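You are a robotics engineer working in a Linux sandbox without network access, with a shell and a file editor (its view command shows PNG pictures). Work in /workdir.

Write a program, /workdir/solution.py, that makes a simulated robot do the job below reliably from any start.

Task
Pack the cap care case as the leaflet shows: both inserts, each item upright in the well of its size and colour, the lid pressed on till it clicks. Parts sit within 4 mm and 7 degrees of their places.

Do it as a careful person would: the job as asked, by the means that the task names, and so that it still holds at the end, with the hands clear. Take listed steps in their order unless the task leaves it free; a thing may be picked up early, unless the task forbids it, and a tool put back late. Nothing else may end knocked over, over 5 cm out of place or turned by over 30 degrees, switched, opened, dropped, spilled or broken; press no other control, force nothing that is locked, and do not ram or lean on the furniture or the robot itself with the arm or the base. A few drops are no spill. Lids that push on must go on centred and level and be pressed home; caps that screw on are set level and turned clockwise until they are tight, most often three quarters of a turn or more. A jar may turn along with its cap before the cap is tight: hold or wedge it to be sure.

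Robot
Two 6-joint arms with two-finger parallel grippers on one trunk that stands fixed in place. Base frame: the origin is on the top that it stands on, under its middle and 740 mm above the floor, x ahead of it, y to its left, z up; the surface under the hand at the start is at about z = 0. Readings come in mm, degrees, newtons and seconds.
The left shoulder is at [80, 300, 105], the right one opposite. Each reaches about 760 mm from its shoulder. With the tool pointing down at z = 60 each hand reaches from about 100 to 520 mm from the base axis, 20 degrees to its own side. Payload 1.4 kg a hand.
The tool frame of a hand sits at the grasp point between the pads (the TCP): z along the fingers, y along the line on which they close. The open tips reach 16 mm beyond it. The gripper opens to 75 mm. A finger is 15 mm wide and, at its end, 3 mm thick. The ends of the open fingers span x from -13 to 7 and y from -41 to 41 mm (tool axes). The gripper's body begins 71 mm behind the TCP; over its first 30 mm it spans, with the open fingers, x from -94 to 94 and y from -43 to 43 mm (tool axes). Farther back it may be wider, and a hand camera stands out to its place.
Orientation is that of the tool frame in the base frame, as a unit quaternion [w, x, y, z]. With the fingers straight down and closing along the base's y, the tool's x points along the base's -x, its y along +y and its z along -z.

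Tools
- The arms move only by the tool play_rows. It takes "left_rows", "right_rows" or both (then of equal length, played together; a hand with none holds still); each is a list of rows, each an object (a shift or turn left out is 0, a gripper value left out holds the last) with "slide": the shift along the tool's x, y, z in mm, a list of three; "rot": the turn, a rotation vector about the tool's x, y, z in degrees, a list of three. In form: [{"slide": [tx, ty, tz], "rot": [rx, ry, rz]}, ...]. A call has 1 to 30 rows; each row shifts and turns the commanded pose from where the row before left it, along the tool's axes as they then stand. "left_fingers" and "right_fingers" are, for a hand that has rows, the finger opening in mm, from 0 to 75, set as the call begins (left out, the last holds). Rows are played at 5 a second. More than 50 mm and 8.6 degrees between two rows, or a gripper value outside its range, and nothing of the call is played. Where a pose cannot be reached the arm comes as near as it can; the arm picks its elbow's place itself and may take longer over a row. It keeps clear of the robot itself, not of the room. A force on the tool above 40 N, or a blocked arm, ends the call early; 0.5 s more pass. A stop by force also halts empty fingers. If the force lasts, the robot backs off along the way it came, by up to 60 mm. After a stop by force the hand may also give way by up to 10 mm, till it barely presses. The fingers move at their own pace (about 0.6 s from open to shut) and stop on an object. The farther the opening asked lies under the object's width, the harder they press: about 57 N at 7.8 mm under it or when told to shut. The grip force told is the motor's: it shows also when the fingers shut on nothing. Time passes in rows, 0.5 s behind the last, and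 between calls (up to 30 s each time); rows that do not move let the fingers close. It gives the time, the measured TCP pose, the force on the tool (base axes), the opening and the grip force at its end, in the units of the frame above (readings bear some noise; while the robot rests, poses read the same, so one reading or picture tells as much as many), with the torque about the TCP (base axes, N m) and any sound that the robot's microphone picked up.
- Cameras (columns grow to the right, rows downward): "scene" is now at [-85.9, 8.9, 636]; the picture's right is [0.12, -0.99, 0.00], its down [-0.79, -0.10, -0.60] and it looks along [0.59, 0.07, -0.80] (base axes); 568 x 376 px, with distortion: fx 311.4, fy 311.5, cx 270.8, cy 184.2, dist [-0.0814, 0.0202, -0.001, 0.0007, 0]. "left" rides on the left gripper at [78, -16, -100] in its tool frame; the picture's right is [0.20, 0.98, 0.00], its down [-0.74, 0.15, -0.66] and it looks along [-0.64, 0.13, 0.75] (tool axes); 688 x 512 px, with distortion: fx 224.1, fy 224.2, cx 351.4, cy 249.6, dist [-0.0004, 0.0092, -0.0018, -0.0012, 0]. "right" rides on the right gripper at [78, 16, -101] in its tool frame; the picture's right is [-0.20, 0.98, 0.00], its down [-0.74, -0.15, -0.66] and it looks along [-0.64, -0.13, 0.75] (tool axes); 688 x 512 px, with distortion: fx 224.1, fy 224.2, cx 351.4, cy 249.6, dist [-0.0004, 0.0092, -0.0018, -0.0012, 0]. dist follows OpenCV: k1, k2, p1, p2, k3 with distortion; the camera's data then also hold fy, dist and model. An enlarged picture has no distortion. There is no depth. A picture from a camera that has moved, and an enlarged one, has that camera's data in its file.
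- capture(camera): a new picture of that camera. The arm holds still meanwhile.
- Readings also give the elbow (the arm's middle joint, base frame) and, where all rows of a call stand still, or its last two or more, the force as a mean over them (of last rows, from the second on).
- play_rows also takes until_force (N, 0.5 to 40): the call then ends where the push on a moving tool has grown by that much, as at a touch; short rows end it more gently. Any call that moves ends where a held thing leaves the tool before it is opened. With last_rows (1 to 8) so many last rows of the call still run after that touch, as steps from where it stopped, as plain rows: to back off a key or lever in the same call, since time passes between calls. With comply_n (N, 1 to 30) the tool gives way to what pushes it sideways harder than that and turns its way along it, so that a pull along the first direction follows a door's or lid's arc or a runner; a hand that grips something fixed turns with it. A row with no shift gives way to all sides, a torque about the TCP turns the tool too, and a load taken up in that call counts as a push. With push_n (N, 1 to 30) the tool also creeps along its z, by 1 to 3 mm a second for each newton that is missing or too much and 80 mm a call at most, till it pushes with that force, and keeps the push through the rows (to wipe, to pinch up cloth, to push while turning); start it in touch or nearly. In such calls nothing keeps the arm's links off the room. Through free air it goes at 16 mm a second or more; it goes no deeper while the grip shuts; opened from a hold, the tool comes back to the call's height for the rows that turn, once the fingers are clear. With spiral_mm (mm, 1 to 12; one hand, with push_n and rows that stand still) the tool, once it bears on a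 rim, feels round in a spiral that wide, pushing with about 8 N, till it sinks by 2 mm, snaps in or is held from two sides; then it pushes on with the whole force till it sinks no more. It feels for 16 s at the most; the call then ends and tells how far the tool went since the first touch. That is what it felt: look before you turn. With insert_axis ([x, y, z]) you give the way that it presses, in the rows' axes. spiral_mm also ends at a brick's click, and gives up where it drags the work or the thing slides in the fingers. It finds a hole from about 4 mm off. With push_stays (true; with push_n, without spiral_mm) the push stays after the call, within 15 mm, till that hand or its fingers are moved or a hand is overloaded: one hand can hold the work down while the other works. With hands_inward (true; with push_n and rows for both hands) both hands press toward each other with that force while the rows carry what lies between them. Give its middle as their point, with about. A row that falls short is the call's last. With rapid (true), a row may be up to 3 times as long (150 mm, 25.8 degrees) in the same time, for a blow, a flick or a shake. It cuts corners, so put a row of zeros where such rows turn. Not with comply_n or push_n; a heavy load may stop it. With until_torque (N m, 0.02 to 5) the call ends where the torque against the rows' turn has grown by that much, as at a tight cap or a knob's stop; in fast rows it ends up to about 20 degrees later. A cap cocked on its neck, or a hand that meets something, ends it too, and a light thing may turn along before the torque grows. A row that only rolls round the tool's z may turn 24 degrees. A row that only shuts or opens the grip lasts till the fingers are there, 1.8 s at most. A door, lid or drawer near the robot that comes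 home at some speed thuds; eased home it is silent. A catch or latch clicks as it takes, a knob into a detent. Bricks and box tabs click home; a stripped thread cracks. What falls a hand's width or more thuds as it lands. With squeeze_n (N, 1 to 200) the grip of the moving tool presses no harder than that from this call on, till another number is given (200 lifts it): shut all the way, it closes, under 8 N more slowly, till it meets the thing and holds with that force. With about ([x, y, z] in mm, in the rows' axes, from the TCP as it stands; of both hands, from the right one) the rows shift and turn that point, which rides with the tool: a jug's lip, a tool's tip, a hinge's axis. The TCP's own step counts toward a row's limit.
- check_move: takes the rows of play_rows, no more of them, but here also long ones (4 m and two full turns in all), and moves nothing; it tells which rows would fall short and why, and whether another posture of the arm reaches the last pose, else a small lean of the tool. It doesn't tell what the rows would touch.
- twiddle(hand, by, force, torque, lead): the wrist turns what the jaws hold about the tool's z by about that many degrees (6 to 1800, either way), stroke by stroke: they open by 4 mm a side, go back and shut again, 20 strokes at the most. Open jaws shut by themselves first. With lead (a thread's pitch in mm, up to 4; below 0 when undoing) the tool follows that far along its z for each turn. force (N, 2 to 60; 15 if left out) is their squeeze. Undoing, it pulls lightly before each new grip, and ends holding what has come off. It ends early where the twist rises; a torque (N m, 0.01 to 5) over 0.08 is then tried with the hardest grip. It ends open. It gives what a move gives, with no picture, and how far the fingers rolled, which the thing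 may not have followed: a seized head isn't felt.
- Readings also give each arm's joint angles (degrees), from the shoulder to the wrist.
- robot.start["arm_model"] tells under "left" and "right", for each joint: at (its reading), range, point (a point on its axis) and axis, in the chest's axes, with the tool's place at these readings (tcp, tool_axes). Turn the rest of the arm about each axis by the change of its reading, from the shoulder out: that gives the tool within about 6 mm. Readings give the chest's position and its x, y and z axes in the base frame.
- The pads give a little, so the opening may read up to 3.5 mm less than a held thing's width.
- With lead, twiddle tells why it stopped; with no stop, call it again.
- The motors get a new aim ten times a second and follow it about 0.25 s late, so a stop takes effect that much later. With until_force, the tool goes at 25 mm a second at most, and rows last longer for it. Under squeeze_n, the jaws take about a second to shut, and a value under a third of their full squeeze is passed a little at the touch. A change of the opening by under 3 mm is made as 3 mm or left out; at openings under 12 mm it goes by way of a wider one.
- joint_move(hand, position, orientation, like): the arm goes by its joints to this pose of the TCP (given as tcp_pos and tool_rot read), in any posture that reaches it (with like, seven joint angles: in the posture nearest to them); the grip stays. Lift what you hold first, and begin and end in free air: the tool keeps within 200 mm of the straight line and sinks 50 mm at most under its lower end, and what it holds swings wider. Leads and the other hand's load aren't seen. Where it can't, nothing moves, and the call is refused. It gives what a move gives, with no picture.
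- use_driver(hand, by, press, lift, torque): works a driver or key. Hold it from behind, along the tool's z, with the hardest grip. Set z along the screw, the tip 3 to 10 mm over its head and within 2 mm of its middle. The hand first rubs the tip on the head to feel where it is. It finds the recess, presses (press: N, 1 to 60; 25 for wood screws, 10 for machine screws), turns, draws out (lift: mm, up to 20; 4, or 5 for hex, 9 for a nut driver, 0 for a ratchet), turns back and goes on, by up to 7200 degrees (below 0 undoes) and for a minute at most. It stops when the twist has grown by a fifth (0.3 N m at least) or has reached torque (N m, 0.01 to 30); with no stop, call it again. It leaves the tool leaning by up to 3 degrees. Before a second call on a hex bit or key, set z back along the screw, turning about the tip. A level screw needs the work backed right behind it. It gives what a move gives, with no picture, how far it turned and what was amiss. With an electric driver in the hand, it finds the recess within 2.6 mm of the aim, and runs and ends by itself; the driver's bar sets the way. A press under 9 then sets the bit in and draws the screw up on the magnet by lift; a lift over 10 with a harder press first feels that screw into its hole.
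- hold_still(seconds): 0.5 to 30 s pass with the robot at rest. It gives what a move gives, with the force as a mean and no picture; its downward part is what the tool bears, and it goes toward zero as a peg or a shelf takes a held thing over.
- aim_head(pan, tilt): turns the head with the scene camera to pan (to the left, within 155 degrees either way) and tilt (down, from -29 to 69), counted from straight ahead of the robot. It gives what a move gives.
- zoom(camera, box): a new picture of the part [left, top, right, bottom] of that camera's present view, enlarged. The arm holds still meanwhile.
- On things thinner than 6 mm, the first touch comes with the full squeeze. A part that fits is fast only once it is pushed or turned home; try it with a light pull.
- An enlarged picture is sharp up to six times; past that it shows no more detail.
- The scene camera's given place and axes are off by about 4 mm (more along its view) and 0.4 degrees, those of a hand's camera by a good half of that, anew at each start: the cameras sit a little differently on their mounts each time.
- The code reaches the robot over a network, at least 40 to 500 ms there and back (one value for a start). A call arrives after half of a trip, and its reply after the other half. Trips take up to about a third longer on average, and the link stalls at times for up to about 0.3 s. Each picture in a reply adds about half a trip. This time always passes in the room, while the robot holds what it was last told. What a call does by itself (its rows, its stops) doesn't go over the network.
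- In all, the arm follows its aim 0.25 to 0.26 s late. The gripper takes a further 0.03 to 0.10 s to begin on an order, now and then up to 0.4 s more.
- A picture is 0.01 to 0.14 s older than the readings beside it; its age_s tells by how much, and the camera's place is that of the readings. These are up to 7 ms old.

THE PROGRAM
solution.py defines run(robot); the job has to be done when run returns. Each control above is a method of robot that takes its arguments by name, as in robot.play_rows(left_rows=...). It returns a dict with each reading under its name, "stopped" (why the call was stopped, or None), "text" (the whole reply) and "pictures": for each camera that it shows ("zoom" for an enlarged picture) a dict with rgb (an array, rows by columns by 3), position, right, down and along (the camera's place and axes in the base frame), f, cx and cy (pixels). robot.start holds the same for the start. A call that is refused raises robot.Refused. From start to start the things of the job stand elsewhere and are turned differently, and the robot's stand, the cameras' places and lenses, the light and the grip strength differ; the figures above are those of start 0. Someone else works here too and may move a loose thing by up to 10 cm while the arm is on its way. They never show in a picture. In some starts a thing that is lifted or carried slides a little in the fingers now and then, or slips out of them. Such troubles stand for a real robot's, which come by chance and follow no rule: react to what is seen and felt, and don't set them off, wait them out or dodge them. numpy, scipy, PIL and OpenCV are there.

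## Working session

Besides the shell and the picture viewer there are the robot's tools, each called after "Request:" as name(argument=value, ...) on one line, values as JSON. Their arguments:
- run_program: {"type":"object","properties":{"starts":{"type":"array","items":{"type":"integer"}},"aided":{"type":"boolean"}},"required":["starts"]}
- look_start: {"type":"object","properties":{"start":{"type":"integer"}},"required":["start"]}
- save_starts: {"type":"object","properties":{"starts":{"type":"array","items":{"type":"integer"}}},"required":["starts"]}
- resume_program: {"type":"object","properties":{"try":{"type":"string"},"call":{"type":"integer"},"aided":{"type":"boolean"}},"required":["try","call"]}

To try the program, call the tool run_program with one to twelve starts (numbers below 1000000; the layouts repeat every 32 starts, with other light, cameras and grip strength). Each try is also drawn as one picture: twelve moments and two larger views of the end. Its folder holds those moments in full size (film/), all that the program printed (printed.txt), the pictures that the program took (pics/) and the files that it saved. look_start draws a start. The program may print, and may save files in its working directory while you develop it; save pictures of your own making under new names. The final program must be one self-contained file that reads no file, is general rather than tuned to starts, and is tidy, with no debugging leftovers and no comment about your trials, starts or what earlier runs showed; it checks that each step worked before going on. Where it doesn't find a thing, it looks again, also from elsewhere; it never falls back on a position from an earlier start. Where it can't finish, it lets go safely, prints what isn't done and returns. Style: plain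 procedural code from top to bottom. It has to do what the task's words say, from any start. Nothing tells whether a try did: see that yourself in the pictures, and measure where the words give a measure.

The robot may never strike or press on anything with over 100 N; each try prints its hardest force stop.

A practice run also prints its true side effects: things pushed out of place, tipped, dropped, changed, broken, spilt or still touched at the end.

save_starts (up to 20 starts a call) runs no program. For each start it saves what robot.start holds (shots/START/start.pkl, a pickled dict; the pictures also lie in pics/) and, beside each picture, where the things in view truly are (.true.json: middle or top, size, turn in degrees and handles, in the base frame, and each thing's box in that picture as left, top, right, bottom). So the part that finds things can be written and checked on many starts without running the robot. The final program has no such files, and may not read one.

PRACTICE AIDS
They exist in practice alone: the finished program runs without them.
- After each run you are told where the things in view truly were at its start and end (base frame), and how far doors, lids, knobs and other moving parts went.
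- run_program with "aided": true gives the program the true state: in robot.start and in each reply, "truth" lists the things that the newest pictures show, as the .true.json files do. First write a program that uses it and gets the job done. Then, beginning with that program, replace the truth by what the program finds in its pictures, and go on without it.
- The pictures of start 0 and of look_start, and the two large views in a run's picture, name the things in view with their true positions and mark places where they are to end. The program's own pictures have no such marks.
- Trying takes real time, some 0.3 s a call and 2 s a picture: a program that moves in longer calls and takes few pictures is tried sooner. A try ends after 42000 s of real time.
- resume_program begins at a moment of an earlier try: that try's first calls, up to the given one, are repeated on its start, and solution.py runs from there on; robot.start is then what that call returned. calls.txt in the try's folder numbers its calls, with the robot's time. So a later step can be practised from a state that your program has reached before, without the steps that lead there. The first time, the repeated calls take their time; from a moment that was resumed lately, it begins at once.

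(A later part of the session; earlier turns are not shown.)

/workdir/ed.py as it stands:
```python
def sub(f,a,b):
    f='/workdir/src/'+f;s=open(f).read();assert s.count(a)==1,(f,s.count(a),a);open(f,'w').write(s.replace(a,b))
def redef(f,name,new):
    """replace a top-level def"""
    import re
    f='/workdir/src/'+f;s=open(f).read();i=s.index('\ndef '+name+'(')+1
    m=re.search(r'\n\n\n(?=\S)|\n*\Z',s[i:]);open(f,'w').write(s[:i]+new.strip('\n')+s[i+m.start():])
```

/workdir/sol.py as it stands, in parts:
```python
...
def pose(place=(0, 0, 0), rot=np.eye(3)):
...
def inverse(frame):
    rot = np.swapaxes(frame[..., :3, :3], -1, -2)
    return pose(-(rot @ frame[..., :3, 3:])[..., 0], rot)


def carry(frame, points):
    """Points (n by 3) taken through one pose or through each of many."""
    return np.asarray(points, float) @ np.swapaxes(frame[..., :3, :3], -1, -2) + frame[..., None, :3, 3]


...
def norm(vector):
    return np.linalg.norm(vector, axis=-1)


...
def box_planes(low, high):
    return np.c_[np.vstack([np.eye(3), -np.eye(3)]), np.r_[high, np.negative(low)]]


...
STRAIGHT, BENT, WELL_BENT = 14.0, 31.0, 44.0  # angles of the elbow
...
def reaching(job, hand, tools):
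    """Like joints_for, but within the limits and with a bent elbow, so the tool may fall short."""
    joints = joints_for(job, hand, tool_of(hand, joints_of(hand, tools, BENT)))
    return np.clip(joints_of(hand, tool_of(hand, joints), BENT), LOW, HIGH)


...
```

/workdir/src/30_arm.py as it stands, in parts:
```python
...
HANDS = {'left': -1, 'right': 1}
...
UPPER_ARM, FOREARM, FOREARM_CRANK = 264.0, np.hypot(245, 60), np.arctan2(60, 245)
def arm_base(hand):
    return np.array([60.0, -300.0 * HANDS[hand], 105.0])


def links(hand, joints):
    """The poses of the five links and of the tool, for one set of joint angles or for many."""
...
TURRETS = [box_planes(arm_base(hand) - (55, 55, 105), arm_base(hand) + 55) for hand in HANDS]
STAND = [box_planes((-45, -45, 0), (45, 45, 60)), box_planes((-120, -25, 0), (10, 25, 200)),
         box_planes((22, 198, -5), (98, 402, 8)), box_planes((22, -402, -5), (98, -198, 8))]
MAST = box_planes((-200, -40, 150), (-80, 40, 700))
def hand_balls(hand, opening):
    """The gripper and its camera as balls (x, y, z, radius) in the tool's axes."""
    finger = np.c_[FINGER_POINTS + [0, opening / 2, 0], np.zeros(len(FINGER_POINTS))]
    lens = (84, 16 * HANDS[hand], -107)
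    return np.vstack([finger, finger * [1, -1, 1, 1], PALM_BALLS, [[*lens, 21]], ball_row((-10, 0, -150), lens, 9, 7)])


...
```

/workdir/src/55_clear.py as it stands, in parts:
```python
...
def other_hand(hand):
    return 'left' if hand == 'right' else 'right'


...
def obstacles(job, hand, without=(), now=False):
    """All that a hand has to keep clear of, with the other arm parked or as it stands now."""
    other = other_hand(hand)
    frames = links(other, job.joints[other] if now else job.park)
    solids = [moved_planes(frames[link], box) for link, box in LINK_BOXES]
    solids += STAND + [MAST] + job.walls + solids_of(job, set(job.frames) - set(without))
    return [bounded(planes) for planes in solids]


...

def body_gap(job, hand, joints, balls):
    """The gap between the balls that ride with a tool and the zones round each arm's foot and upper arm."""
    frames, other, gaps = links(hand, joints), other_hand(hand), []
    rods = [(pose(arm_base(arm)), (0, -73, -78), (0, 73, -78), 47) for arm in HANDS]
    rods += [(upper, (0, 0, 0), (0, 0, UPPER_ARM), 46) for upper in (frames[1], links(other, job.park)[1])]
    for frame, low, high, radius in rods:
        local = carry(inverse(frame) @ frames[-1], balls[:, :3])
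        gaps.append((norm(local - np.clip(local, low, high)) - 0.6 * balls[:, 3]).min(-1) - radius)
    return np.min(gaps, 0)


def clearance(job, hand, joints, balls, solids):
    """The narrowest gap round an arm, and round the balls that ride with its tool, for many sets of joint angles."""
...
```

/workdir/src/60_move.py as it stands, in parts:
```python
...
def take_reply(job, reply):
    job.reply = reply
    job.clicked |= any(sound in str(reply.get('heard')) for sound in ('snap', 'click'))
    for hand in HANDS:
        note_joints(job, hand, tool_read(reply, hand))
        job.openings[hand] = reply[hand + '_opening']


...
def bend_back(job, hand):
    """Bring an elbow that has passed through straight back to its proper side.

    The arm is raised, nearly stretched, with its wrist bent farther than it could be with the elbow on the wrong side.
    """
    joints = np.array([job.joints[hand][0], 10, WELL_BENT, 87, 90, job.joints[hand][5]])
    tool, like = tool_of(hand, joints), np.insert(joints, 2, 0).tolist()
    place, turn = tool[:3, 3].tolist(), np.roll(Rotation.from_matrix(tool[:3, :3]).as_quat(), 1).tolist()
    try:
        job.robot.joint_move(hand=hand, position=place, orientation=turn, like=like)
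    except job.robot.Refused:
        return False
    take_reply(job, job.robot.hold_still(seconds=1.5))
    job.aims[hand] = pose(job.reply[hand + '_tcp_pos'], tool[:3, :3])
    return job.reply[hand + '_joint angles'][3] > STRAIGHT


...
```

```bash
cd /workdir; pkill -f h8.py; cat o0.txt | tail -5; cat > t.py <<'E'
from ed import *
sub('60_move.py','''        job.robot.joint_move(hand=hand, position=place, orientation=turn, like=like)
''','''        take_reply(job, job.robot.joint_move(hand=hand, position=place, orientation=turn, like=like))
''')
sub('60_move.py','''    take_reply(job, job.robot.hold_still(seconds=1.5))
''','')
redef('55_clear.py','body_gap','''
def body_gap(job, hand, joints, balls):
    """The gap between the zones round the arms' feet and a hand, or round the upper arms and all that rides with it."""
    frames, other, gaps = links(hand, joints), other_hand(hand), []
    bare = balls[:len(hand_balls(hand, 0))]
    rods = [(pose(arm_base(arm)), (0, -73, -78), (0, 73, -78), 47, bare) for arm in HANDS]
    rods += [(upper, (0, 0, 0), (0, 0, UPPER_ARM), 46, balls) for upper in (frames[1], links(other, job.park)[1])]
    for frame, low, high, radius, riders in rods:
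        local = carry(inverse(frame) @ frames[-1], riders[:, :3])
        gaps.append((norm(local - np.clip(local, low, high)) - 0.6 * riders[:, 3]).min(-1) - radius)
    return np.min(gaps, 0)
''')
sub('55_clear.py','''    solids += STAND + [MAST] +''','''    solids += STAND + FEET + [MAST] +''')
sub('30_arm.py','''STAND = [''','''FEET = [box_planes(arm_base(hand) - (40, 40, 105), arm_base(hand) + (40, 40, -35)) for hand in HANDS]
STAND = [''')
E
python t.py; ./build.sh spy.py e19.py; export OMP_NUM_THREADS=1; (python h8.py 0,7,4,9,12,16,20 42 > o0.txt 2>&1 &  python h8.py 1,5,10,14 34 62 39 > o1.txt 2>&1; wait); cat o0.txt o1.txt | grep -v done
```

```text
42 10 K 7 later green insert | later stain soap | FAIL stain soap
62 30 K 7 E suede 31/109
done 7
42 10 K 11 green c12
done 11
42 10 K 0 later green insert
42 10 K 7 later green insert | stain c10
42 10 K 4 green c12
42 10 K 9 E green 62/29 | green c13
42 10 K 12 green c11
42 10 K 16 green c10
42 10 K 20 green c13
39 7 K 14 sweat c14
```

```bash
cd /workdir; cp -r src src_053; cat ns.sh
```

```text
#!/bin/bash
# ns.sh run [starts]: only what went wrong, and relays
r=$1;shift
for d in $( [ $# = 0 ] && ls -d runs/${r}_start* || for s in "$@"; do echo runs/${r}_start$s; done); do echo "== $d"; grep -E 'FAILED|MOVED|STOP|TEXT|NO PLAN|NOT PACKED|FORGET|SEARCH|NOTE|PLAN.* cost [0-9.]+ None|PLAN.* cost ([4-9]|[0-9][0-9])\.|PLAN.*held' $d/notes.txt | grep -v -E "heard: snap|CHECK FAILED (left|right) care case (0.00|-)" | sed -E 's/\.0([],) ])/\1/g; s/ +/ /g; s/None//g; s/\[0\. 0\. 0\. 0\. 0\. 0\.\] cam 0\.0//' | cut -c1-${W:-140} | head -${H:-30}; done
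```

Request:
run_program(starts=[139,146,149,150,151,152,153,154,155,156,158,170], aided=true)

```text
start 139: the program ran to its end; ended at 958 s after 627 calls; force stops 0; side effects: none; picture: runs/054_start139/film.png
truly, at the start (base frame, mm): care case middle [394.0, -119.0, 16.0], turned -88.0 degrees; grey insert middle [503.0, -468.0, 21.0], turned -93.0 degrees; wash bottle middle [230.0, 21.0, 39.0], turned 127.0 degrees; rinse bottle middle [156.0, -107.0, 39.0], turned -88.0 degrees; proofer bottle middle [257.0, 190.0, 39.0], turned -171.0 degrees; wax jar middle [251.0, -92.0, 22.0], turned -176.0 degrees; paste jar middle [196.0, -171.0, 22.0], turned 142.0 degrees; balm jar middle [158.0, 114.0, 22.0], turned -142.0 degrees; green insert middle [574.0, -654.0, 21.0], turned 77.0 degrees; red fabric pen middle [281.0, -425.0, 44.0], turned -74.0 degrees; black fabric pen middle [293.0, -468.0, 44.0], turned -74.0 degrees; purple fabric pen middle [306.0, -511.0, 44.0], turned -74.0 degrees; teal fabric pen middle [318.0, -555.0, 44.0], turned -74.0 degrees; suede eraser middle [353.0, -610.0, 22.0], turned -78.0 degrees; sweatband tape middle [64.0, -489.0, 21.0], turned 26.0 degrees; felt brush middle [187.0, -271.0, 22.0], turned -77.0 degrees
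truly, at the end (base frame, mm): care case middle [394.0, -119.0, 16.0], turned -88.0 degrees; grey insert middle [392.0, -43.0, 27.0], turned -88.0 degrees; wash bottle middle [329.0, -2.0, 45.0], turned 144.0 degrees; rinse bottle middle [390.0, -1.0, 45.0], turned -57.0 degrees; proofer bottle middle [453.0, 1.0, 45.0], turned 176.0 degrees; wax jar middle [333.0, -88.0, 28.0], turned -174.0 degrees; paste jar middle [394.0, -86.0, 28.0], turned 173.0 degrees; balm jar middle [455.0, -85.0, 28.0], turned 160.0 degrees; green insert middle [395.0, -194.0, 27.0], turned -88.0 degrees; red fabric pen middle [325.0, -145.0, 46.0], turned -12.0 degrees; black fabric pen middle [370.0, -144.0, 46.0], turned -12.0 degrees; purple fabric pen middle [417.0, -143.0, 46.0], turned -12.0 degrees; teal fabric pen middle [462.0, -142.0, 46.0], turned -12.0 degrees; suede eraser middle [334.0, -196.0, 28.0], turned -88.0 degrees; sweatband tape middle [457.0, -192.0, 27.0], turned 133.0 degrees; felt brush middle [336.0, -246.0, 28.0], turned 92.0 degrees
missing []
The case is packed and its lid has clicked home.
627

start 146: the program ran to its end; ended at 1066 s after 610 calls; force stops 0; side effects: none; picture: runs/054_start146/film.png
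truly, at the start (base frame, mm): care case middle [320.0, 135.0, 16.0], turned -94.0 degrees; grey insert middle [602.0, -175.0, 21.0], turned 87.0 degrees; wash bottle middle [261.0, 398.0, 39.0], turned 36.0 degrees; rinse bottle middle [386.0, 344.0, 39.0], turned -85.0 degrees; proofer bottle middle [257.0, 499.0, 39.0], turned 124.0 degrees; wax jar middle [483.0, 107.0, 22.0], turned 69.0 degrees; paste jar middle [79.0, 465.0, 22.0], turned 114.0 degrees; balm jar middle [177.0, 532.0, 22.0], turned 128.0 degrees; green insert middle [510.0, -350.0, 21.0], turned -90.0 degrees; red fabric pen middle [296.0, -115.0, 44.0], turned -78.0 degrees; black fabric pen middle [305.0, -159.0, 44.0], turned -78.0 degrees; purple fabric pen middle [314.0, -203.0, 44.0], turned -78.0 degrees; teal fabric pen middle [324.0, -247.0, 44.0], turned -78.0 degrees; suede eraser middle [406.0, -78.0, 22.0], turned 85.0 degrees; sweatband tape middle [133.0, -96.0, 21.0], turned -59.0 degrees; felt brush middle [424.0, -203.0, 22.0], turned -27.0 degrees
truly, at the end (base frame, mm): care case middle [320.0, 135.0, 16.0], turned -94.0 degrees; grey insert middle [325.0, 210.0, 27.0], turned -94.0 degrees; wash bottle middle [267.0, 255.0, 45.0], turned 3.0 degrees; rinse bottle middle [328.0, 251.0, 45.0], turned -104.0 degrees; proofer bottle middle [389.0, 248.0, 45.0], turned 75.0 degrees; wax jar middle [262.0, 172.0, 28.0], turned 49.0 degrees; paste jar middle [324.0, 168.0, 28.0], turned -40.0 degrees; balm jar middle [383.0, 164.0, 28.0], turned 50.0 degrees; green insert middle [315.0, 61.0, 27.0], turned -93.0 degrees; red fabric pen middle [249.0, 115.0, 46.0], turned -51.0 degrees; black fabric pen middle [294.0, 113.0, 46.0], turned -52.0 degrees; purple fabric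 pen middle [341.0, 111.0, 46.0], turned -38.0 degrees; teal fabric pen middle [387.0, 109.0, 46.0], turned -35.0 degrees; suede eraser middle [253.0, 65.0, 28.0], turned 87.0 degrees; sweatband tape middle [377.0, 57.0, 27.0], turned -3.0 degrees; felt brush middle [251.0, 12.0, 28.0], turned -93.0 degrees
missing []
The case is packed and its lid has clicked home.
610

start 149: the program ran to its end; ended at 1005 s after 579 calls; force stops 0; side effects: none; picture: runs/054_start149/film.png
truly, at the start (base frame, mm): care case middle [326.0, -277.0, 16.0], turned -85.0 degrees; grey insert middle [550.0, -576.0, 21.0], turned -90.0 degrees; wash bottle middle [333.0, -47.0, 39.0], turned -121.0 degrees; rinse bottle middle [158.0, -125.0, 39.0], turned -88.0 degrees; proofer bottle middle [175.0, 33.0, 39.0], turned 105.0 degrees; wax jar middle [189.0, -54.0, 22.0], turned 154.0 degrees; paste jar middle [412.0, -52.0, 22.0], turned -33.0 degrees; balm jar middle [492.0, -94.0, 22.0], turned -81.0 degrees; green insert middle [536.0, -751.0, 21.0], turned -88.0 degrees; red fabric pen middle [322.0, -528.0, 44.0], turned -78.0 degrees; black fabric pen middle [331.0, -572.0, 44.0], turned -78.0 degrees; purple fabric pen middle [340.0, -616.0, 44.0], turned -78.0 degrees; teal fabric pen middle [349.0, -660.0, 44.0], turned -78.0 degrees; suede eraser middle [425.0, -523.0, 22.0], turned -30.0 degrees; sweatband tape middle [488.0, -389.0, 21.0], turned -113.0 degrees; felt brush middle [37.0, -477.0, 22.0], turned 101.0 degrees
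truly, at the end (base frame, mm): care case middle [327.0, -277.0, 16.0], turned -85.0 degrees; grey insert middle [320.0, -203.0, 27.0], turned -85.0 degrees; wash bottle middle [256.0, -167.0, 45.0], turned -131.0 degrees; rinse bottle middle [317.0, -162.0, 45.0], turned -128.0 degrees; proofer bottle middle [377.0, -155.0, 45.0], turned 66.0 degrees; wax jar middle [263.0, -250.0, 28.0], turned 99.0 degrees; paste jar middle [324.0, -245.0, 28.0], turned -103.0 degrees; balm jar middle [385.0, -239.0, 28.0], turned -106.0 degrees; green insert middle [333.0, -351.0, 27.0], turned -85.0 degrees; red fabric pen middle [259.0, -307.0, 46.0], turned -42.0 degrees; black fabric pen middle [305.0, -302.0, 46.0], turned -43.0 degrees; purple fabric pen middle [352.0, -298.0, 46.0], turned -28.0 degrees; teal fabric pen middle [397.0, -295.0, 46.0], turned -28.0 degrees; suede eraser middle [272.0, -357.0, 28.0], turned -85.0 degrees; sweatband tape middle [395.0, -345.0, 27.0], turned -108.0 degrees; felt brush middle [278.0, -409.0, 28.0], turned -86.0 degrees
missing []
The case is packed and its lid has clicked home.
579

start 150: the program ran to its end; ended at 979 s after 537 calls; force stops 0; side effects: none; picture: runs/054_start150/film.png
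truly, at the start (base frame, mm): care case middle [306.0, -140.0, 16.0], turned -91.0 degrees; grey insert middle [525.0, -482.0, 21.0], turned -94.0 degrees; wash bottle middle [478.0, -44.0, 39.0], turned 151.0 degrees; rinse bottle middle [403.0, 208.0, 39.0], turned -98.0 degrees; proofer bottle middle [108.0, 124.0, 39.0], turned -173.0 degrees; wax jar middle [423.0, 65.0, 22.0], turned -149.0 degrees; paste jar middle [221.0, 70.0, 22.0], turned 48.0 degrees; balm jar middle [306.0, 141.0, 22.0], turned -180.0 degrees; green insert middle [510.0, -650.0, 21.0], turned -90.0 degrees; red fabric pen middle [374.0, -367.0, 44.0], turned -103.0 degrees; black fabric pen middle [363.0, -411.0, 44.0], turned -103.0 degrees; purple fabric pen middle [353.0, -455.0, 44.0], turned -103.0 degrees; teal fabric pen middle [342.0, -498.0, 44.0], turned -103.0 degrees; suede eraser middle [453.0, -350.0, 22.0], turned 113.0 degrees; sweatband tape middle [445.0, -183.0, 21.0], turned -85.0 degrees; felt brush middle [315.0, -605.0, 22.0], turned -177.0 degrees
truly, at the end (base frame, mm): care case middle [306.0, -140.0, 16.0], turned -91.0 degrees; grey insert middle [307.0, -65.0, 27.0], turned -92.0 degrees; wash bottle middle [247.0, -20.0, 45.0], turned 178.0 degrees; rinse bottle middle [307.0, -23.0, 45.0], turned -129.0 degrees; proofer bottle middle [370.0, -24.0, 45.0], turned 141.0 degrees; wax jar middle [244.0, -106.0, 28.0], turned -165.0 degrees; paste jar middle [306.0, -107.0, 28.0], turned 46.0 degrees; balm jar middle [368.0, -108.0, 28.0], turned 148.0 degrees; green insert middle [304.0, -215.0, 27.0], turned -91.0 degrees; red fabric pen middle [236.0, -162.0, 46.0], turned -60.0 degrees; black fabric pen middle [281.0, -163.0, 46.0], turned -60.0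 degrees; purple fabric pen middle [327.0, -165.0, 46.0], turned -60.0 degrees; teal fabric pen middle [373.0, -165.0, 46.0], turned -45.0 degrees; suede eraser middle [243.0, -213.0, 28.0], turned 88.0 degrees; sweatband tape middle [366.0, -215.0, 27.0], turned -87.0 degrees; felt brush middle [243.0, -265.0, 28.0], turned -91.0 degrees
missing []
The case is packed and its lid has clicked home.
537

start 151: the program ran to its end; ended at 1199 s after 715 calls; force stops 0; side effects: none; picture: runs/054_start151/film.png
truly, at the start (base frame, mm): care case middle [267.0, 23.0, 16.0], turned 8.0 degrees; grey insert middle [510.0, -275.0, 21.0], turned -90.0 degrees; wash bottle middle [367.0, 220.0, 39.0], turned 99.0 degrees; rinse bottle middle [286.0, 466.0, 39.0], turned 142.0 degrees; proofer bottle middle [210.0, 340.0, 39.0], turned -90.0 degrees; wax jar middle [425.0, 310.0, 22.0], turned 31.0 degrees; paste jar middle [194.0, 491.0, 22.0], turned 44.0 degrees; balm jar middle [171.0, 232.0, 22.0], turned 127.0 degrees; green insert middle [539.0, -451.0, 21.0], turned 91.0 degrees; red fabric pen middle [353.0, -186.0, 44.0], turned -92.0 degrees; black fabric pen middle [351.0, -231.0, 44.0], turned -92.0 degrees; purple fabric pen middle [350.0, -276.0, 44.0], turned -92.0 degrees; teal fabric pen middle [349.0, -321.0, 44.0], turned -92.0 degrees; suede eraser middle [299.0, -298.0, 22.0], turned -180.0 degrees; sweatband tape middle [252.0, -420.0, 21.0], turned 50.0 degrees; felt brush middle [431.0, -148.0, 22.0], turned 134.0 degrees
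truly, at the end (base frame, mm): care case middle [267.0, 22.0, 16.0], turned 8.0 degrees; grey insert middle [193.0, 12.0, 27.0], turned 8.0 degrees; wash bottle middle [162.0, -54.0, 45.0], turned 33.0 degrees; rinse bottle middle [153.0, 7.0, 45.0], turned 30.0 degrees; proofer bottle middle [143.0, 67.0, 45.0], turned 173.0 degrees; wax jar middle [245.0, -41.0, 28.0], turned -38.0 degrees; paste jar middle [236.0, 17.0, 28.0], turned -53.0 degrees; balm jar middle [227.0, 78.0, 28.0], turned 75.0 degrees; green insert middle [340.0, 33.0, 27.0], turned 9.0 degrees; red fabric pen middle [300.0, -44.0, 46.0], turned -66.0 degrees; black fabric pen middle [293.0, 2.0, 46.0], turned -52.0 degrees; purple fabric pen middle [287.0, 48.0, 46.0], turned -53.0 degrees; teal fabric pen middle [280.0, 93.0, 46.0], turned -23.0 degrees; suede eraser middle [351.0, -28.0, 28.0], turned -171.0 degrees; sweatband tape middle [330.0, 94.0, 27.0], turned 163.0 degrees; felt brush middle [401.0, -19.0, 28.0], turned -171.0 degrees
missing []
The case is packed and its lid has clicked home.
715

start 152: the program ran to its end; ended at 851 s after 541 calls; force stops 0; side effects: none; picture: runs/054_start152/film.png
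truly, at the start (base frame, mm): care case middle [308.0, -249.0, 16.0], turned -91.0 degrees; grey insert middle [516.0, -571.0, 21.0], turned -90.0 degrees; wash bottle middle [117.0, 13.0, 39.0], turned -151.0 degrees; rinse bottle middle [352.0, 172.0, 39.0], turned 73.0 degrees; proofer bottle middle [226.0, 122.0, 39.0], turned -158.0 degrees; wax jar middle [273.0, 36.0, 22.0], turned 134.0 degrees; paste jar middle [474.0, -75.0, 22.0], turned 30.0 degrees; balm jar middle [356.0, 13.0, 22.0], turned 139.0 degrees; green insert middle [488.0, -733.0, 21.0], turned -91.0 degrees; red fabric pen middle [326.0, -464.0, 44.0], turned -93.0 degrees; black fabric pen middle [324.0, -509.0, 44.0], turned -93.0 degrees; purple fabric pen middle [321.0, -554.0, 44.0], turned -93.0 degrees; teal fabric pen middle [319.0, -599.0, 44.0], turned -93.0 degrees; suede eraser middle [131.0, -578.0, 22.0], turned -67.0 degrees; sweatband tape middle [52.0, -666.0, 21.0], turned -144.0 degrees; felt brush middle [472.0, -369.0, 22.0], turned -175.0 degrees
truly, at the end (base frame, mm): care case middle [308.0, -249.0, 16.0], turned -91.0 degrees; grey insert middle [310.0, -174.0, 27.0], turned -91.0 degrees; wash bottle middle [250.0, -131.0, 45.0], turned 178.0 degrees; rinse bottle middle [311.0, -132.0, 45.0], turned 28.0 degrees; proofer bottle middle [371.0, -133.0, 45.0], turned 156.0 degrees; wax jar middle [248.0, -215.0, 28.0], turned 103.0 degrees; paste jar middle [310.0, -216.0, 28.0], turned 59.0 degrees; balm jar middle [370.0, -218.0, 28.0], turned 109.0 degrees; green insert middle [307.0, -324.0, 27.0], turned -91.0 degrees; red fabric pen middle [240.0, -272.0, 46.0], turned -50.0 degrees; black fabric pen middle [284.0, -273.0, 46.0], turned -49.0 degrees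; purple fabric pen middle [330.0, -272.0, 46.0], turned -49.0 degrees; teal fabric pen middle [376.0, -273.0, 46.0], turned -49.0 degrees; suede eraser middle [246.0, -322.0, 28.0], turned 89.0 degrees; sweatband tape middle [369.0, -325.0, 27.0], turned -55.0 degrees; felt brush middle [246.0, -375.0, 28.0], turned -91.0 degrees
missing []
The case is packed and its lid has clicked home.
541

start 153: the program ran to its end; ended at 847 s after 576 calls; force stops 0; side effects: none; picture: runs/054_start153/film.png
truly, at the start (base frame, mm): care case middle [343.0, -254.0, 16.0], turned -89.0 degrees; grey insert middle [558.0, -587.0, 21.0], turned -92.0 degrees; wash bottle middle [181.0, -106.0, 39.0], turned 156.0 degrees; rinse bottle middle [242.0, -41.0, 39.0], turned -122.0 degrees; proofer bottle middle [257.0, 245.0, 39.0], turned -140.0 degrees; wax jar middle [158.0, 219.0, 22.0], turned -97.0 degrees; paste jar middle [177.0, -201.0, 22.0], turned 132.0 degrees; balm jar middle [131.0, -9.0, 22.0], turned -122.0 degrees; green insert middle [510.0, -750.0, 21.0], turned -90.0 degrees; red fabric pen middle [360.0, -468.0, 44.0], turned -94.0 degrees; black fabric pen middle [357.0, -513.0, 44.0], turned -94.0 degrees; purple fabric pen middle [355.0, -558.0, 44.0], turned -94.0 degrees; teal fabric pen middle [352.0, -603.0, 44.0], turned -94.0 degrees; suede eraser middle [229.0, -715.0, 22.0], turned -13.0 degrees; sweatband tape middle [490.0, -333.0, 21.0], turned -165.0 degrees; felt brush middle [128.0, -477.0, 22.0], turned -15.0 degrees
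truly, at the end (base frame, mm): care case middle [343.0, -254.0, 16.0], turned -89.0 degrees; grey insert middle [342.0, -179.0, 27.0], turned -89.0 degrees; wash bottle middle [279.0, -138.0, 45.0], turned 128.0 degrees; rinse bottle middle [340.0, -138.0, 45.0], turned -151.0 degrees; proofer bottle middle [403.0, -135.0, 45.0], turned 176.0 degrees; wax jar middle [282.0, -223.0, 28.0], turned 160.0 degrees; paste jar middle [344.0, -222.0, 28.0], turned -167.0 degrees; balm jar middle [403.0, -220.0, 28.0], turned 179.0 degrees; green insert middle [344.0, -329.0, 27.0], turned -89.0 degrees; red fabric pen middle [275.0, -279.0, 46.0], turned -62.0 degrees; black fabric pen middle [320.0, -279.0, 46.0], turned -62.0 degrees; purple fabric pen middle [367.0, -277.0, 46.0], turned -47.0 degrees; teal fabric pen middle [412.0, -276.0, 46.0], turned -47.0 degrees; suede eraser middle [282.0, -330.0, 28.0], turned 91.0 degrees; sweatband tape middle [407.0, -327.0, 27.0], turned -164.0 degrees; felt brush middle [286.0, -382.0, 28.0], turned 91.0 degrees
missing []
The case is packed and its lid has clicked home.
576

start 154: the program ran to its end; ended at 941 s after 551 calls; force stops 0; side effects: none; picture: runs/054_start154/film.png
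truly, at the start (base frame, mm): care case middle [335.0, -160.0, 16.0], turned -90.0 degrees; grey insert middle [498.0, -482.0, 21.0], turned -86.0 degrees; wash bottle middle [190.0, -7.0, 39.0], turned 58.0 degrees; rinse bottle middle [454.0, 70.0, 39.0], turned -174.0 degrees; proofer bottle middle [220.0, 119.0, 39.0], turned -91.0 degrees; wax jar middle [298.0, 77.0, 22.0], turned 111.0 degrees; paste jar middle [223.0, 232.0, 22.0], turned 86.0 degrees; balm jar middle [435.0, 142.0, 22.0], turned 145.0 degrees; green insert middle [510.0, -650.0, 21.0], turned -90.0 degrees; red fabric pen middle [327.0, -392.0, 44.0], turned -78.0 degrees; black fabric pen middle [336.0, -436.0, 44.0], turned -78.0 degrees; purple fabric pen middle [345.0, -480.0, 44.0], turned -78.0 degrees; teal fabric pen middle [355.0, -524.0, 44.0], turned -78.0 degrees; suede eraser middle [478.0, -368.0, 22.0], turned 49.0 degrees; sweatband tape middle [479.0, -241.0, 21.0], turned 170.0 degrees; felt brush middle [304.0, -582.0, 22.0], turned 90.0 degrees
truly, at the end (base frame, mm): care case middle [335.0, -160.0, 16.0], turned -90.0 degrees; grey insert middle [334.0, -86.0, 27.0], turned -90.0 degrees; wash bottle middle [273.0, -43.0, 45.0], turned 73.0 degrees; rinse bottle middle [334.0, -44.0, 45.0], turned 156.0 degrees; proofer bottle middle [395.0, -44.0, 45.0], turned -122.0 degrees; wax jar middle [272.0, -128.0, 28.0], turned 81.0 degrees; paste jar middle [334.0, -128.0, 28.0], turned 25.0 degrees; balm jar middle [396.0, -128.0, 28.0], turned 145.0 degrees; green insert middle [335.0, -234.0, 27.0], turned -90.0 degrees; red fabric pen middle [265.0, -184.0, 46.0], turned -35.0 degrees; black fabric pen middle [311.0, -183.0, 46.0], turned -34.0 degrees; purple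 fabric pen middle [356.0, -183.0, 46.0], turned -34.0 degrees; teal fabric pen middle [402.0, -183.0, 46.0], turned -18.0 degrees; suede eraser middle [273.0, -234.0, 28.0], turned 90.0 degrees; sweatband tape middle [397.0, -234.0, 27.0], turned -176.0 degrees; felt brush middle [274.0, -286.0, 28.0], turned 90.0 degrees
missing []
The case is packed and its lid has clicked home.
551

start 155: the program ran to its end; ended at 1094 s after 599 calls; force stops 0; side effects: none; picture: runs/054_start155/film.png
truly, at the start (base frame, mm): care case middle [308.0, 101.0, 16.0], turned -85.0 degrees; grey insert middle [542.0, -226.0, 21.0], turned -83.0 degrees; wash bottle middle [141.0, 95.0, 39.0], turned -96.0 degrees; rinse bottle middle [219.0, 462.0, 39.0], turned -156.0 degrees; proofer bottle middle [325.0, 368.0, 39.0], turned 11.0 degrees; wax jar middle [97.0, 36.0, 22.0], turned 166.0 degrees; paste jar middle [287.0, 462.0, 22.0], turned 110.0 degrees; balm jar middle [117.0, 540.0, 22.0], turned 8.0 degrees; green insert middle [455.0, -403.0, 21.0], turned -89.0 degrees; red fabric pen middle [311.0, -123.0, 44.0], turned -91.0 degrees; black fabric pen middle [310.0, -168.0, 44.0], turned -91.0 degrees; purple fabric pen middle [310.0, -213.0, 44.0], turned -91.0 degrees; teal fabric pen middle [309.0, -258.0, 44.0], turned -91.0 degrees; suede eraser middle [44.0, -136.0, 22.0], turned 173.0 degrees; sweatband tape middle [215.0, -271.0, 21.0], turned -2.0 degrees; felt brush middle [90.0, -52.0, 22.0], turned 170.0 degrees
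truly, at the end (base frame, mm): care case middle [308.0, 101.0, 16.0], turned -85.0 degrees; grey insert middle [300.0, 175.0, 27.0], turned -85.0 degrees; wash bottle middle [235.0, 212.0, 45.0], turned -46.0 degrees; rinse bottle middle [296.0, 218.0, 45.0], turned 161.0 degrees; proofer bottle middle [356.0, 223.0, 45.0], turned -30.0 degrees; wax jar middle [244.0, 128.0, 28.0], turned -128.0 degrees; paste jar middle [303.0, 134.0, 28.0], turned 40.0 degrees; balm jar middle [365.0, 138.0, 28.0], turned -77.0 degrees; green insert middle [314.0, 27.0, 27.0], turned -85.0 degrees; red fabric pen middle [240.0, 71.0, 46.0], turned -55.0 degrees; black fabric pen middle [285.0, 75.0, 46.0], turned -56.0 degrees; purple fabric pen middle [331.0, 80.0, 46.0], turned -56.0 degrees; teal fabric pen middle [378.0, 83.0, 46.0], turned -55.0 degrees; suede eraser middle [253.0, 22.0, 28.0], turned -84.0 degrees; sweatband tape middle [375.0, 33.0, 27.0], turned 32.0 degrees; felt brush middle [259.0, -31.0, 28.0], turned 95.0 degrees
missing []
The case is packed and its lid has clicked home.
599

start 156: the program ran to its end; ended at 940 s after 597 calls; force stops 0; side effects: none; picture: runs/054_start156/film.png
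truly, at the start (base frame, mm): care case middle [335.0, 140.0, 16.0], turned -90.0 degrees; grey insert middle [513.0, -180.0, 21.0], turned -94.0 degrees; wash bottle middle [476.0, 88.0, 39.0], turned -135.0 degrees; proofer bottle middle [381.0, 343.0, 39.0], turned -11.0 degrees; wax jar middle [181.0, 128.0, 22.0], turned 141.0 degrees; paste jar middle [270.0, 344.0, 22.0], turned -154.0 degrees; balm jar middle [179.0, 556.0, 22.0], turned 128.0 degrees; green insert middle [510.0, -350.0, 21.0], turned -90.0 degrees; red fabric pen middle [347.0, -105.0, 44.0], turned -89.0 degrees; black fabric pen middle [348.0, -150.0, 44.0], turned -89.0 degrees; purple fabric pen middle [348.0, -195.0, 44.0], turned -89.0 degrees; teal fabric pen middle [349.0, -240.0, 44.0], turned -89.0 degrees; suede eraser middle [227.0, -137.0, 22.0], turned -158.0 degrees; sweatband tape middle [240.0, -233.0, 21.0], turned 23.0 degrees; felt brush middle [150.0, 56.0, 22.0], turned -31.0 degrees; stain soap middle [252.0, -406.0, 22.0], turned 103.0 degrees
truly, at the end (base frame, mm): care case middle [335.0, 140.0, 16.0], turned -90.0 degrees; grey insert middle [335.0, 215.0, 27.0], turned -90.0 degrees; wash bottle middle [274.0, 258.0, 45.0], turned -120.0 degrees; rinse bottle middle [334.0, 257.0, 45.0], turned 46.0 degrees; proofer bottle middle [396.0, 256.0, 45.0], turned -26.0 degrees; wax jar middle [273.0, 173.0, 28.0], turned 171.0 degrees; paste jar middle [334.0, 173.0, 28.0], turned 145.0 degrees; balm jar middle [396.0, 172.0, 28.0], turned 52.0 degrees; green insert middle [334.0, 66.0, 27.0], turned -90.0 degrees; red fabric pen middle [265.0, 118.0, 46.0], turned -59.0 degrees; black fabric pen middle [311.0, 117.0, 46.0], turned -59.0 degrees; purple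 fabric pen middle [356.0, 118.0, 46.0], turned -44.0 degrees; teal fabric pen middle [404.0, 118.0, 46.0], turned -59.0 degrees; suede eraser middle [273.0, 66.0, 28.0], turned -91.0 degrees; sweatband tape middle [396.0, 66.0, 27.0], turned 53.0 degrees; felt brush middle [274.0, 14.0, 28.0], turned -90.0 degrees
missing []
The case is packed and its lid has clicked home.
597

start 158: the program ran to its end; ended at 1065 s after 684 calls; force stops 0; side effects: none; picture: runs/054_start158/film.png
truly, at the start (base frame, mm): care case middle [393.0, 138.0, 16.0], turned 81.0 degrees; grey insert middle [563.0, -171.0, 21.0], turned -98.0 degrees; wash bottle middle [222.0, 281.0, 39.0], turned -88.0 degrees; rinse bottle middle [301.0, 598.0, 39.0], turned 91.0 degrees; proofer bottle middle [228.0, 563.0, 39.0], turned -122.0 degrees; wax jar middle [193.0, 134.0, 22.0], turned 39.0 degrees; balm jar middle [253.0, 454.0, 22.0], turned 29.0 degrees; green insert middle [617.0, -346.0, 21.0], turned -92.0 degrees; red fabric pen middle [394.0, -118.0, 44.0], turned -86.0 degrees; black fabric pen middle [398.0, -162.0, 44.0], turned -86.0 degrees; purple fabric pen middle [401.0, -207.0, 44.0], turned -86.0 degrees; teal fabric pen middle [405.0, -252.0, 44.0], turned -86.0 degrees; suede eraser middle [264.0, -256.0, 22.0], turned 178.0 degrees; sweatband tape middle [310.0, -173.0, 21.0], turned 30.0 degrees; felt brush middle [469.0, -383.0, 22.0], turned -92.0 degrees; stain soap middle [461.0, -295.0, 22.0], turned -2.0 degrees
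truly, at the end (base frame, mm): care case middle [393.0, 138.0, 16.0], turned 81.0 degrees; grey insert middle [381.0, 64.0, 27.0], turned 81.0 degrees; wash bottle middle [436.0, 12.0, 45.0], turned -156.0 degrees; rinse bottle middle [375.0, 22.0, 45.0], turned 7.0 degrees; proofer bottle middle [315.0, 30.0, 45.0], turned 139.0 degrees; wax jar middle [449.0, 96.0, 28.0], turned 59.0 degrees; paste jar middle [388.0, 105.0, 28.0], turned 117.0 degrees; balm jar middle [328.0, 114.0, 28.0], turned -40.0 degrees; green insert middle [403.0, 212.0, 27.0], turned 81.0 degrees; red fabric pen middle [465.0, 151.0, 46.0], turned -66.0 degrees; black fabric pen middle [419.0, 157.0, 46.0], turned -51.0 degrees; purple fabric pen middle [373.0, 166.0, 46.0], turned -49.0 degrees; teal fabric pen middle [327.0, 172.0, 46.0], turned -34.0 degrees; suede eraser middle [464.0, 203.0, 28.0], turned -99.0 degrees; sweatband tape middle [342.0, 221.0, 27.0], turned 81.0 degrees; felt brush middle [473.0, 253.0, 28.0], turned 81.0 degrees
missing []
The case is packed and its lid has clicked home.
684

start 170: the program ran to its end; ended at 1224 s after 682 calls; force stops 0; side effects: none; picture: runs/054_start170/film.png
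truly, at the start (base frame, mm): care case middle [377.0, 152.0, 16.0], turned 103.0 degrees; grey insert middle [565.0, -138.0, 21.0], turned -89.0 degrees; wash bottle middle [139.0, 95.0, 39.0], turned -80.0 degrees; rinse bottle middle [434.0, 375.0, 39.0], turned 35.0 degrees; proofer bottle middle [253.0, 533.0, 39.0], turned -20.0 degrees; wax jar middle [142.0, 157.0, 22.0], turned 70.0 degrees; paste jar middle [189.0, 337.0, 22.0], turned 92.0 degrees; balm jar middle [354.0, 518.0, 22.0], turned -67.0 degrees; green insert middle [546.0, -335.0, 21.0], turned -83.0 degrees; red fabric pen middle [292.0, -119.0, 44.0], turned -73.0 degrees; black fabric pen middle [305.0, -162.0, 44.0], turned -73.0 degrees; purple fabric pen middle [319.0, -205.0, 44.0], turned -73.0 degrees; teal fabric pen middle [332.0, -248.0, 44.0], turned -73.0 degrees; suede eraser middle [192.0, 61.0, 22.0], turned 63.0 degrees; sweatband tape middle [140.0, -17.0, 21.0], turned -163.0 degrees; felt brush middle [227.0, -243.0, 22.0], turned -180.0 degrees
truly, at the end (base frame, mm): care case middle [377.0, 152.0, 16.0], turned 103.0 degrees; grey insert middle [394.0, 79.0, 27.0], turned 103.0 degrees; wash bottle middle [464.0, 52.0, 45.0], turned -52.0 degrees; rinse bottle middle [404.0, 37.0, 45.0], turned -12.0 degrees; proofer bottle middle [345.0, 24.0, 45.0], turned -111.0 degrees; wax jar middle [445.0, 134.0, 28.0], turned 83.0 degrees; paste jar middle [386.0, 119.0, 28.0], turned -1.0 degrees; balm jar middle [326.0, 106.0, 28.0], turned -130.0 degrees; green insert middle [360.0, 224.0, 27.0], turned 103.0 degrees; red fabric pen middle [439.0, 191.0, 46.0], turned -29.0 degrees; black fabric pen middle [395.0, 179.0, 46.0], turned -30.0 degrees; purple fabric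 pen middle [350.0, 170.0, 46.0], turned -30.0 degrees; teal fabric pen middle [305.0, 160.0, 46.0], turned -31.0 degrees; suede eraser middle [419.0, 238.0, 28.0], turned 103.0 degrees; sweatband tape middle [302.0, 210.0, 27.0], turned -105.0 degrees; felt brush middle [409.0, 289.0, 28.0], turned -77.0 degrees
missing []
The case is packed and its lid has clicked home.
682
```

```bash
cd /workdir && ls && cat build.sh && wc -l src/*.py && awk 'length>120{print FILENAME": "FNR}' src/*.py
```

```text
a1.py
a2.pkl
a2.py
a3.py
big.py
build.sh
col.py
col2.py
ds.py
dv.py
dv2.py
e1.py
e10.py
e11.py
e12.py
e13.py
e14.py
e15.py
e16.py
e17.py
e18.py
e19.py
e2.py
e20.py
e21.py
e22.py
e23.py
e24.py
e3.py
e4.py
e5.py
e6.py
e7.py
e8.py
e9.py
e_tmp.py
ed.py
exp_lib.py
g1.py
g10.py
g11.py
g2.py
g3.py
g4.py
g5.py
g6.py
g7.py
g8.py
g9.py
gfit.pkl
gfit0.pkl
gfit1.pkl
guard.pkl
h1.py
h10.py
h11.py
h12.py
h13.py
h14.py
h2.py
h3.py
h4.py
h5.py
h6.py
h7.py
h8.py
h9.py
held.pkl
k1.py
k2.py
kin.py
kin0.py
lg.py
mont.py
mp.py
ns.sh
o0.txt
o1.txt
p.py
pics
resume.txt
rp.py
rr.py
runs
s1.py
search1.pkl
shots
sol.py
sol_before_tidy.py
sol_h8.py
solution.py
spy.py
src
src_035
src_038
src_040
src_042
src_045
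src_047
src_053
start0
sv.py
t.py
t1.py
t2.py
t3.py
t4.py
tab.py
trk.py
wk.py
xl.py
#!/bin/bash
cd /workdir
cat src/[0-9]*.py > sol.py
if [ -n "$1" ]; then cat sol.py "$@" > solution.py; else cp sol.py solution.py; fi
python3 -c "import ast;ast.parse(open('/workdir/solution.py').read())"
   104 src/10_base.py
   265 src/20_shapes.py
   126 src/30_arm.py
   215 src/40_vision.py
   325 src/45_belief.py
   218 src/50_find.py
   154 src/55_clear.py
   106 src/60_move.py
   251 src/65_plan.py
    75 src/70_survey.py
   298 src/80_handle.py
   160 src/90_run.py
  2297 total
```

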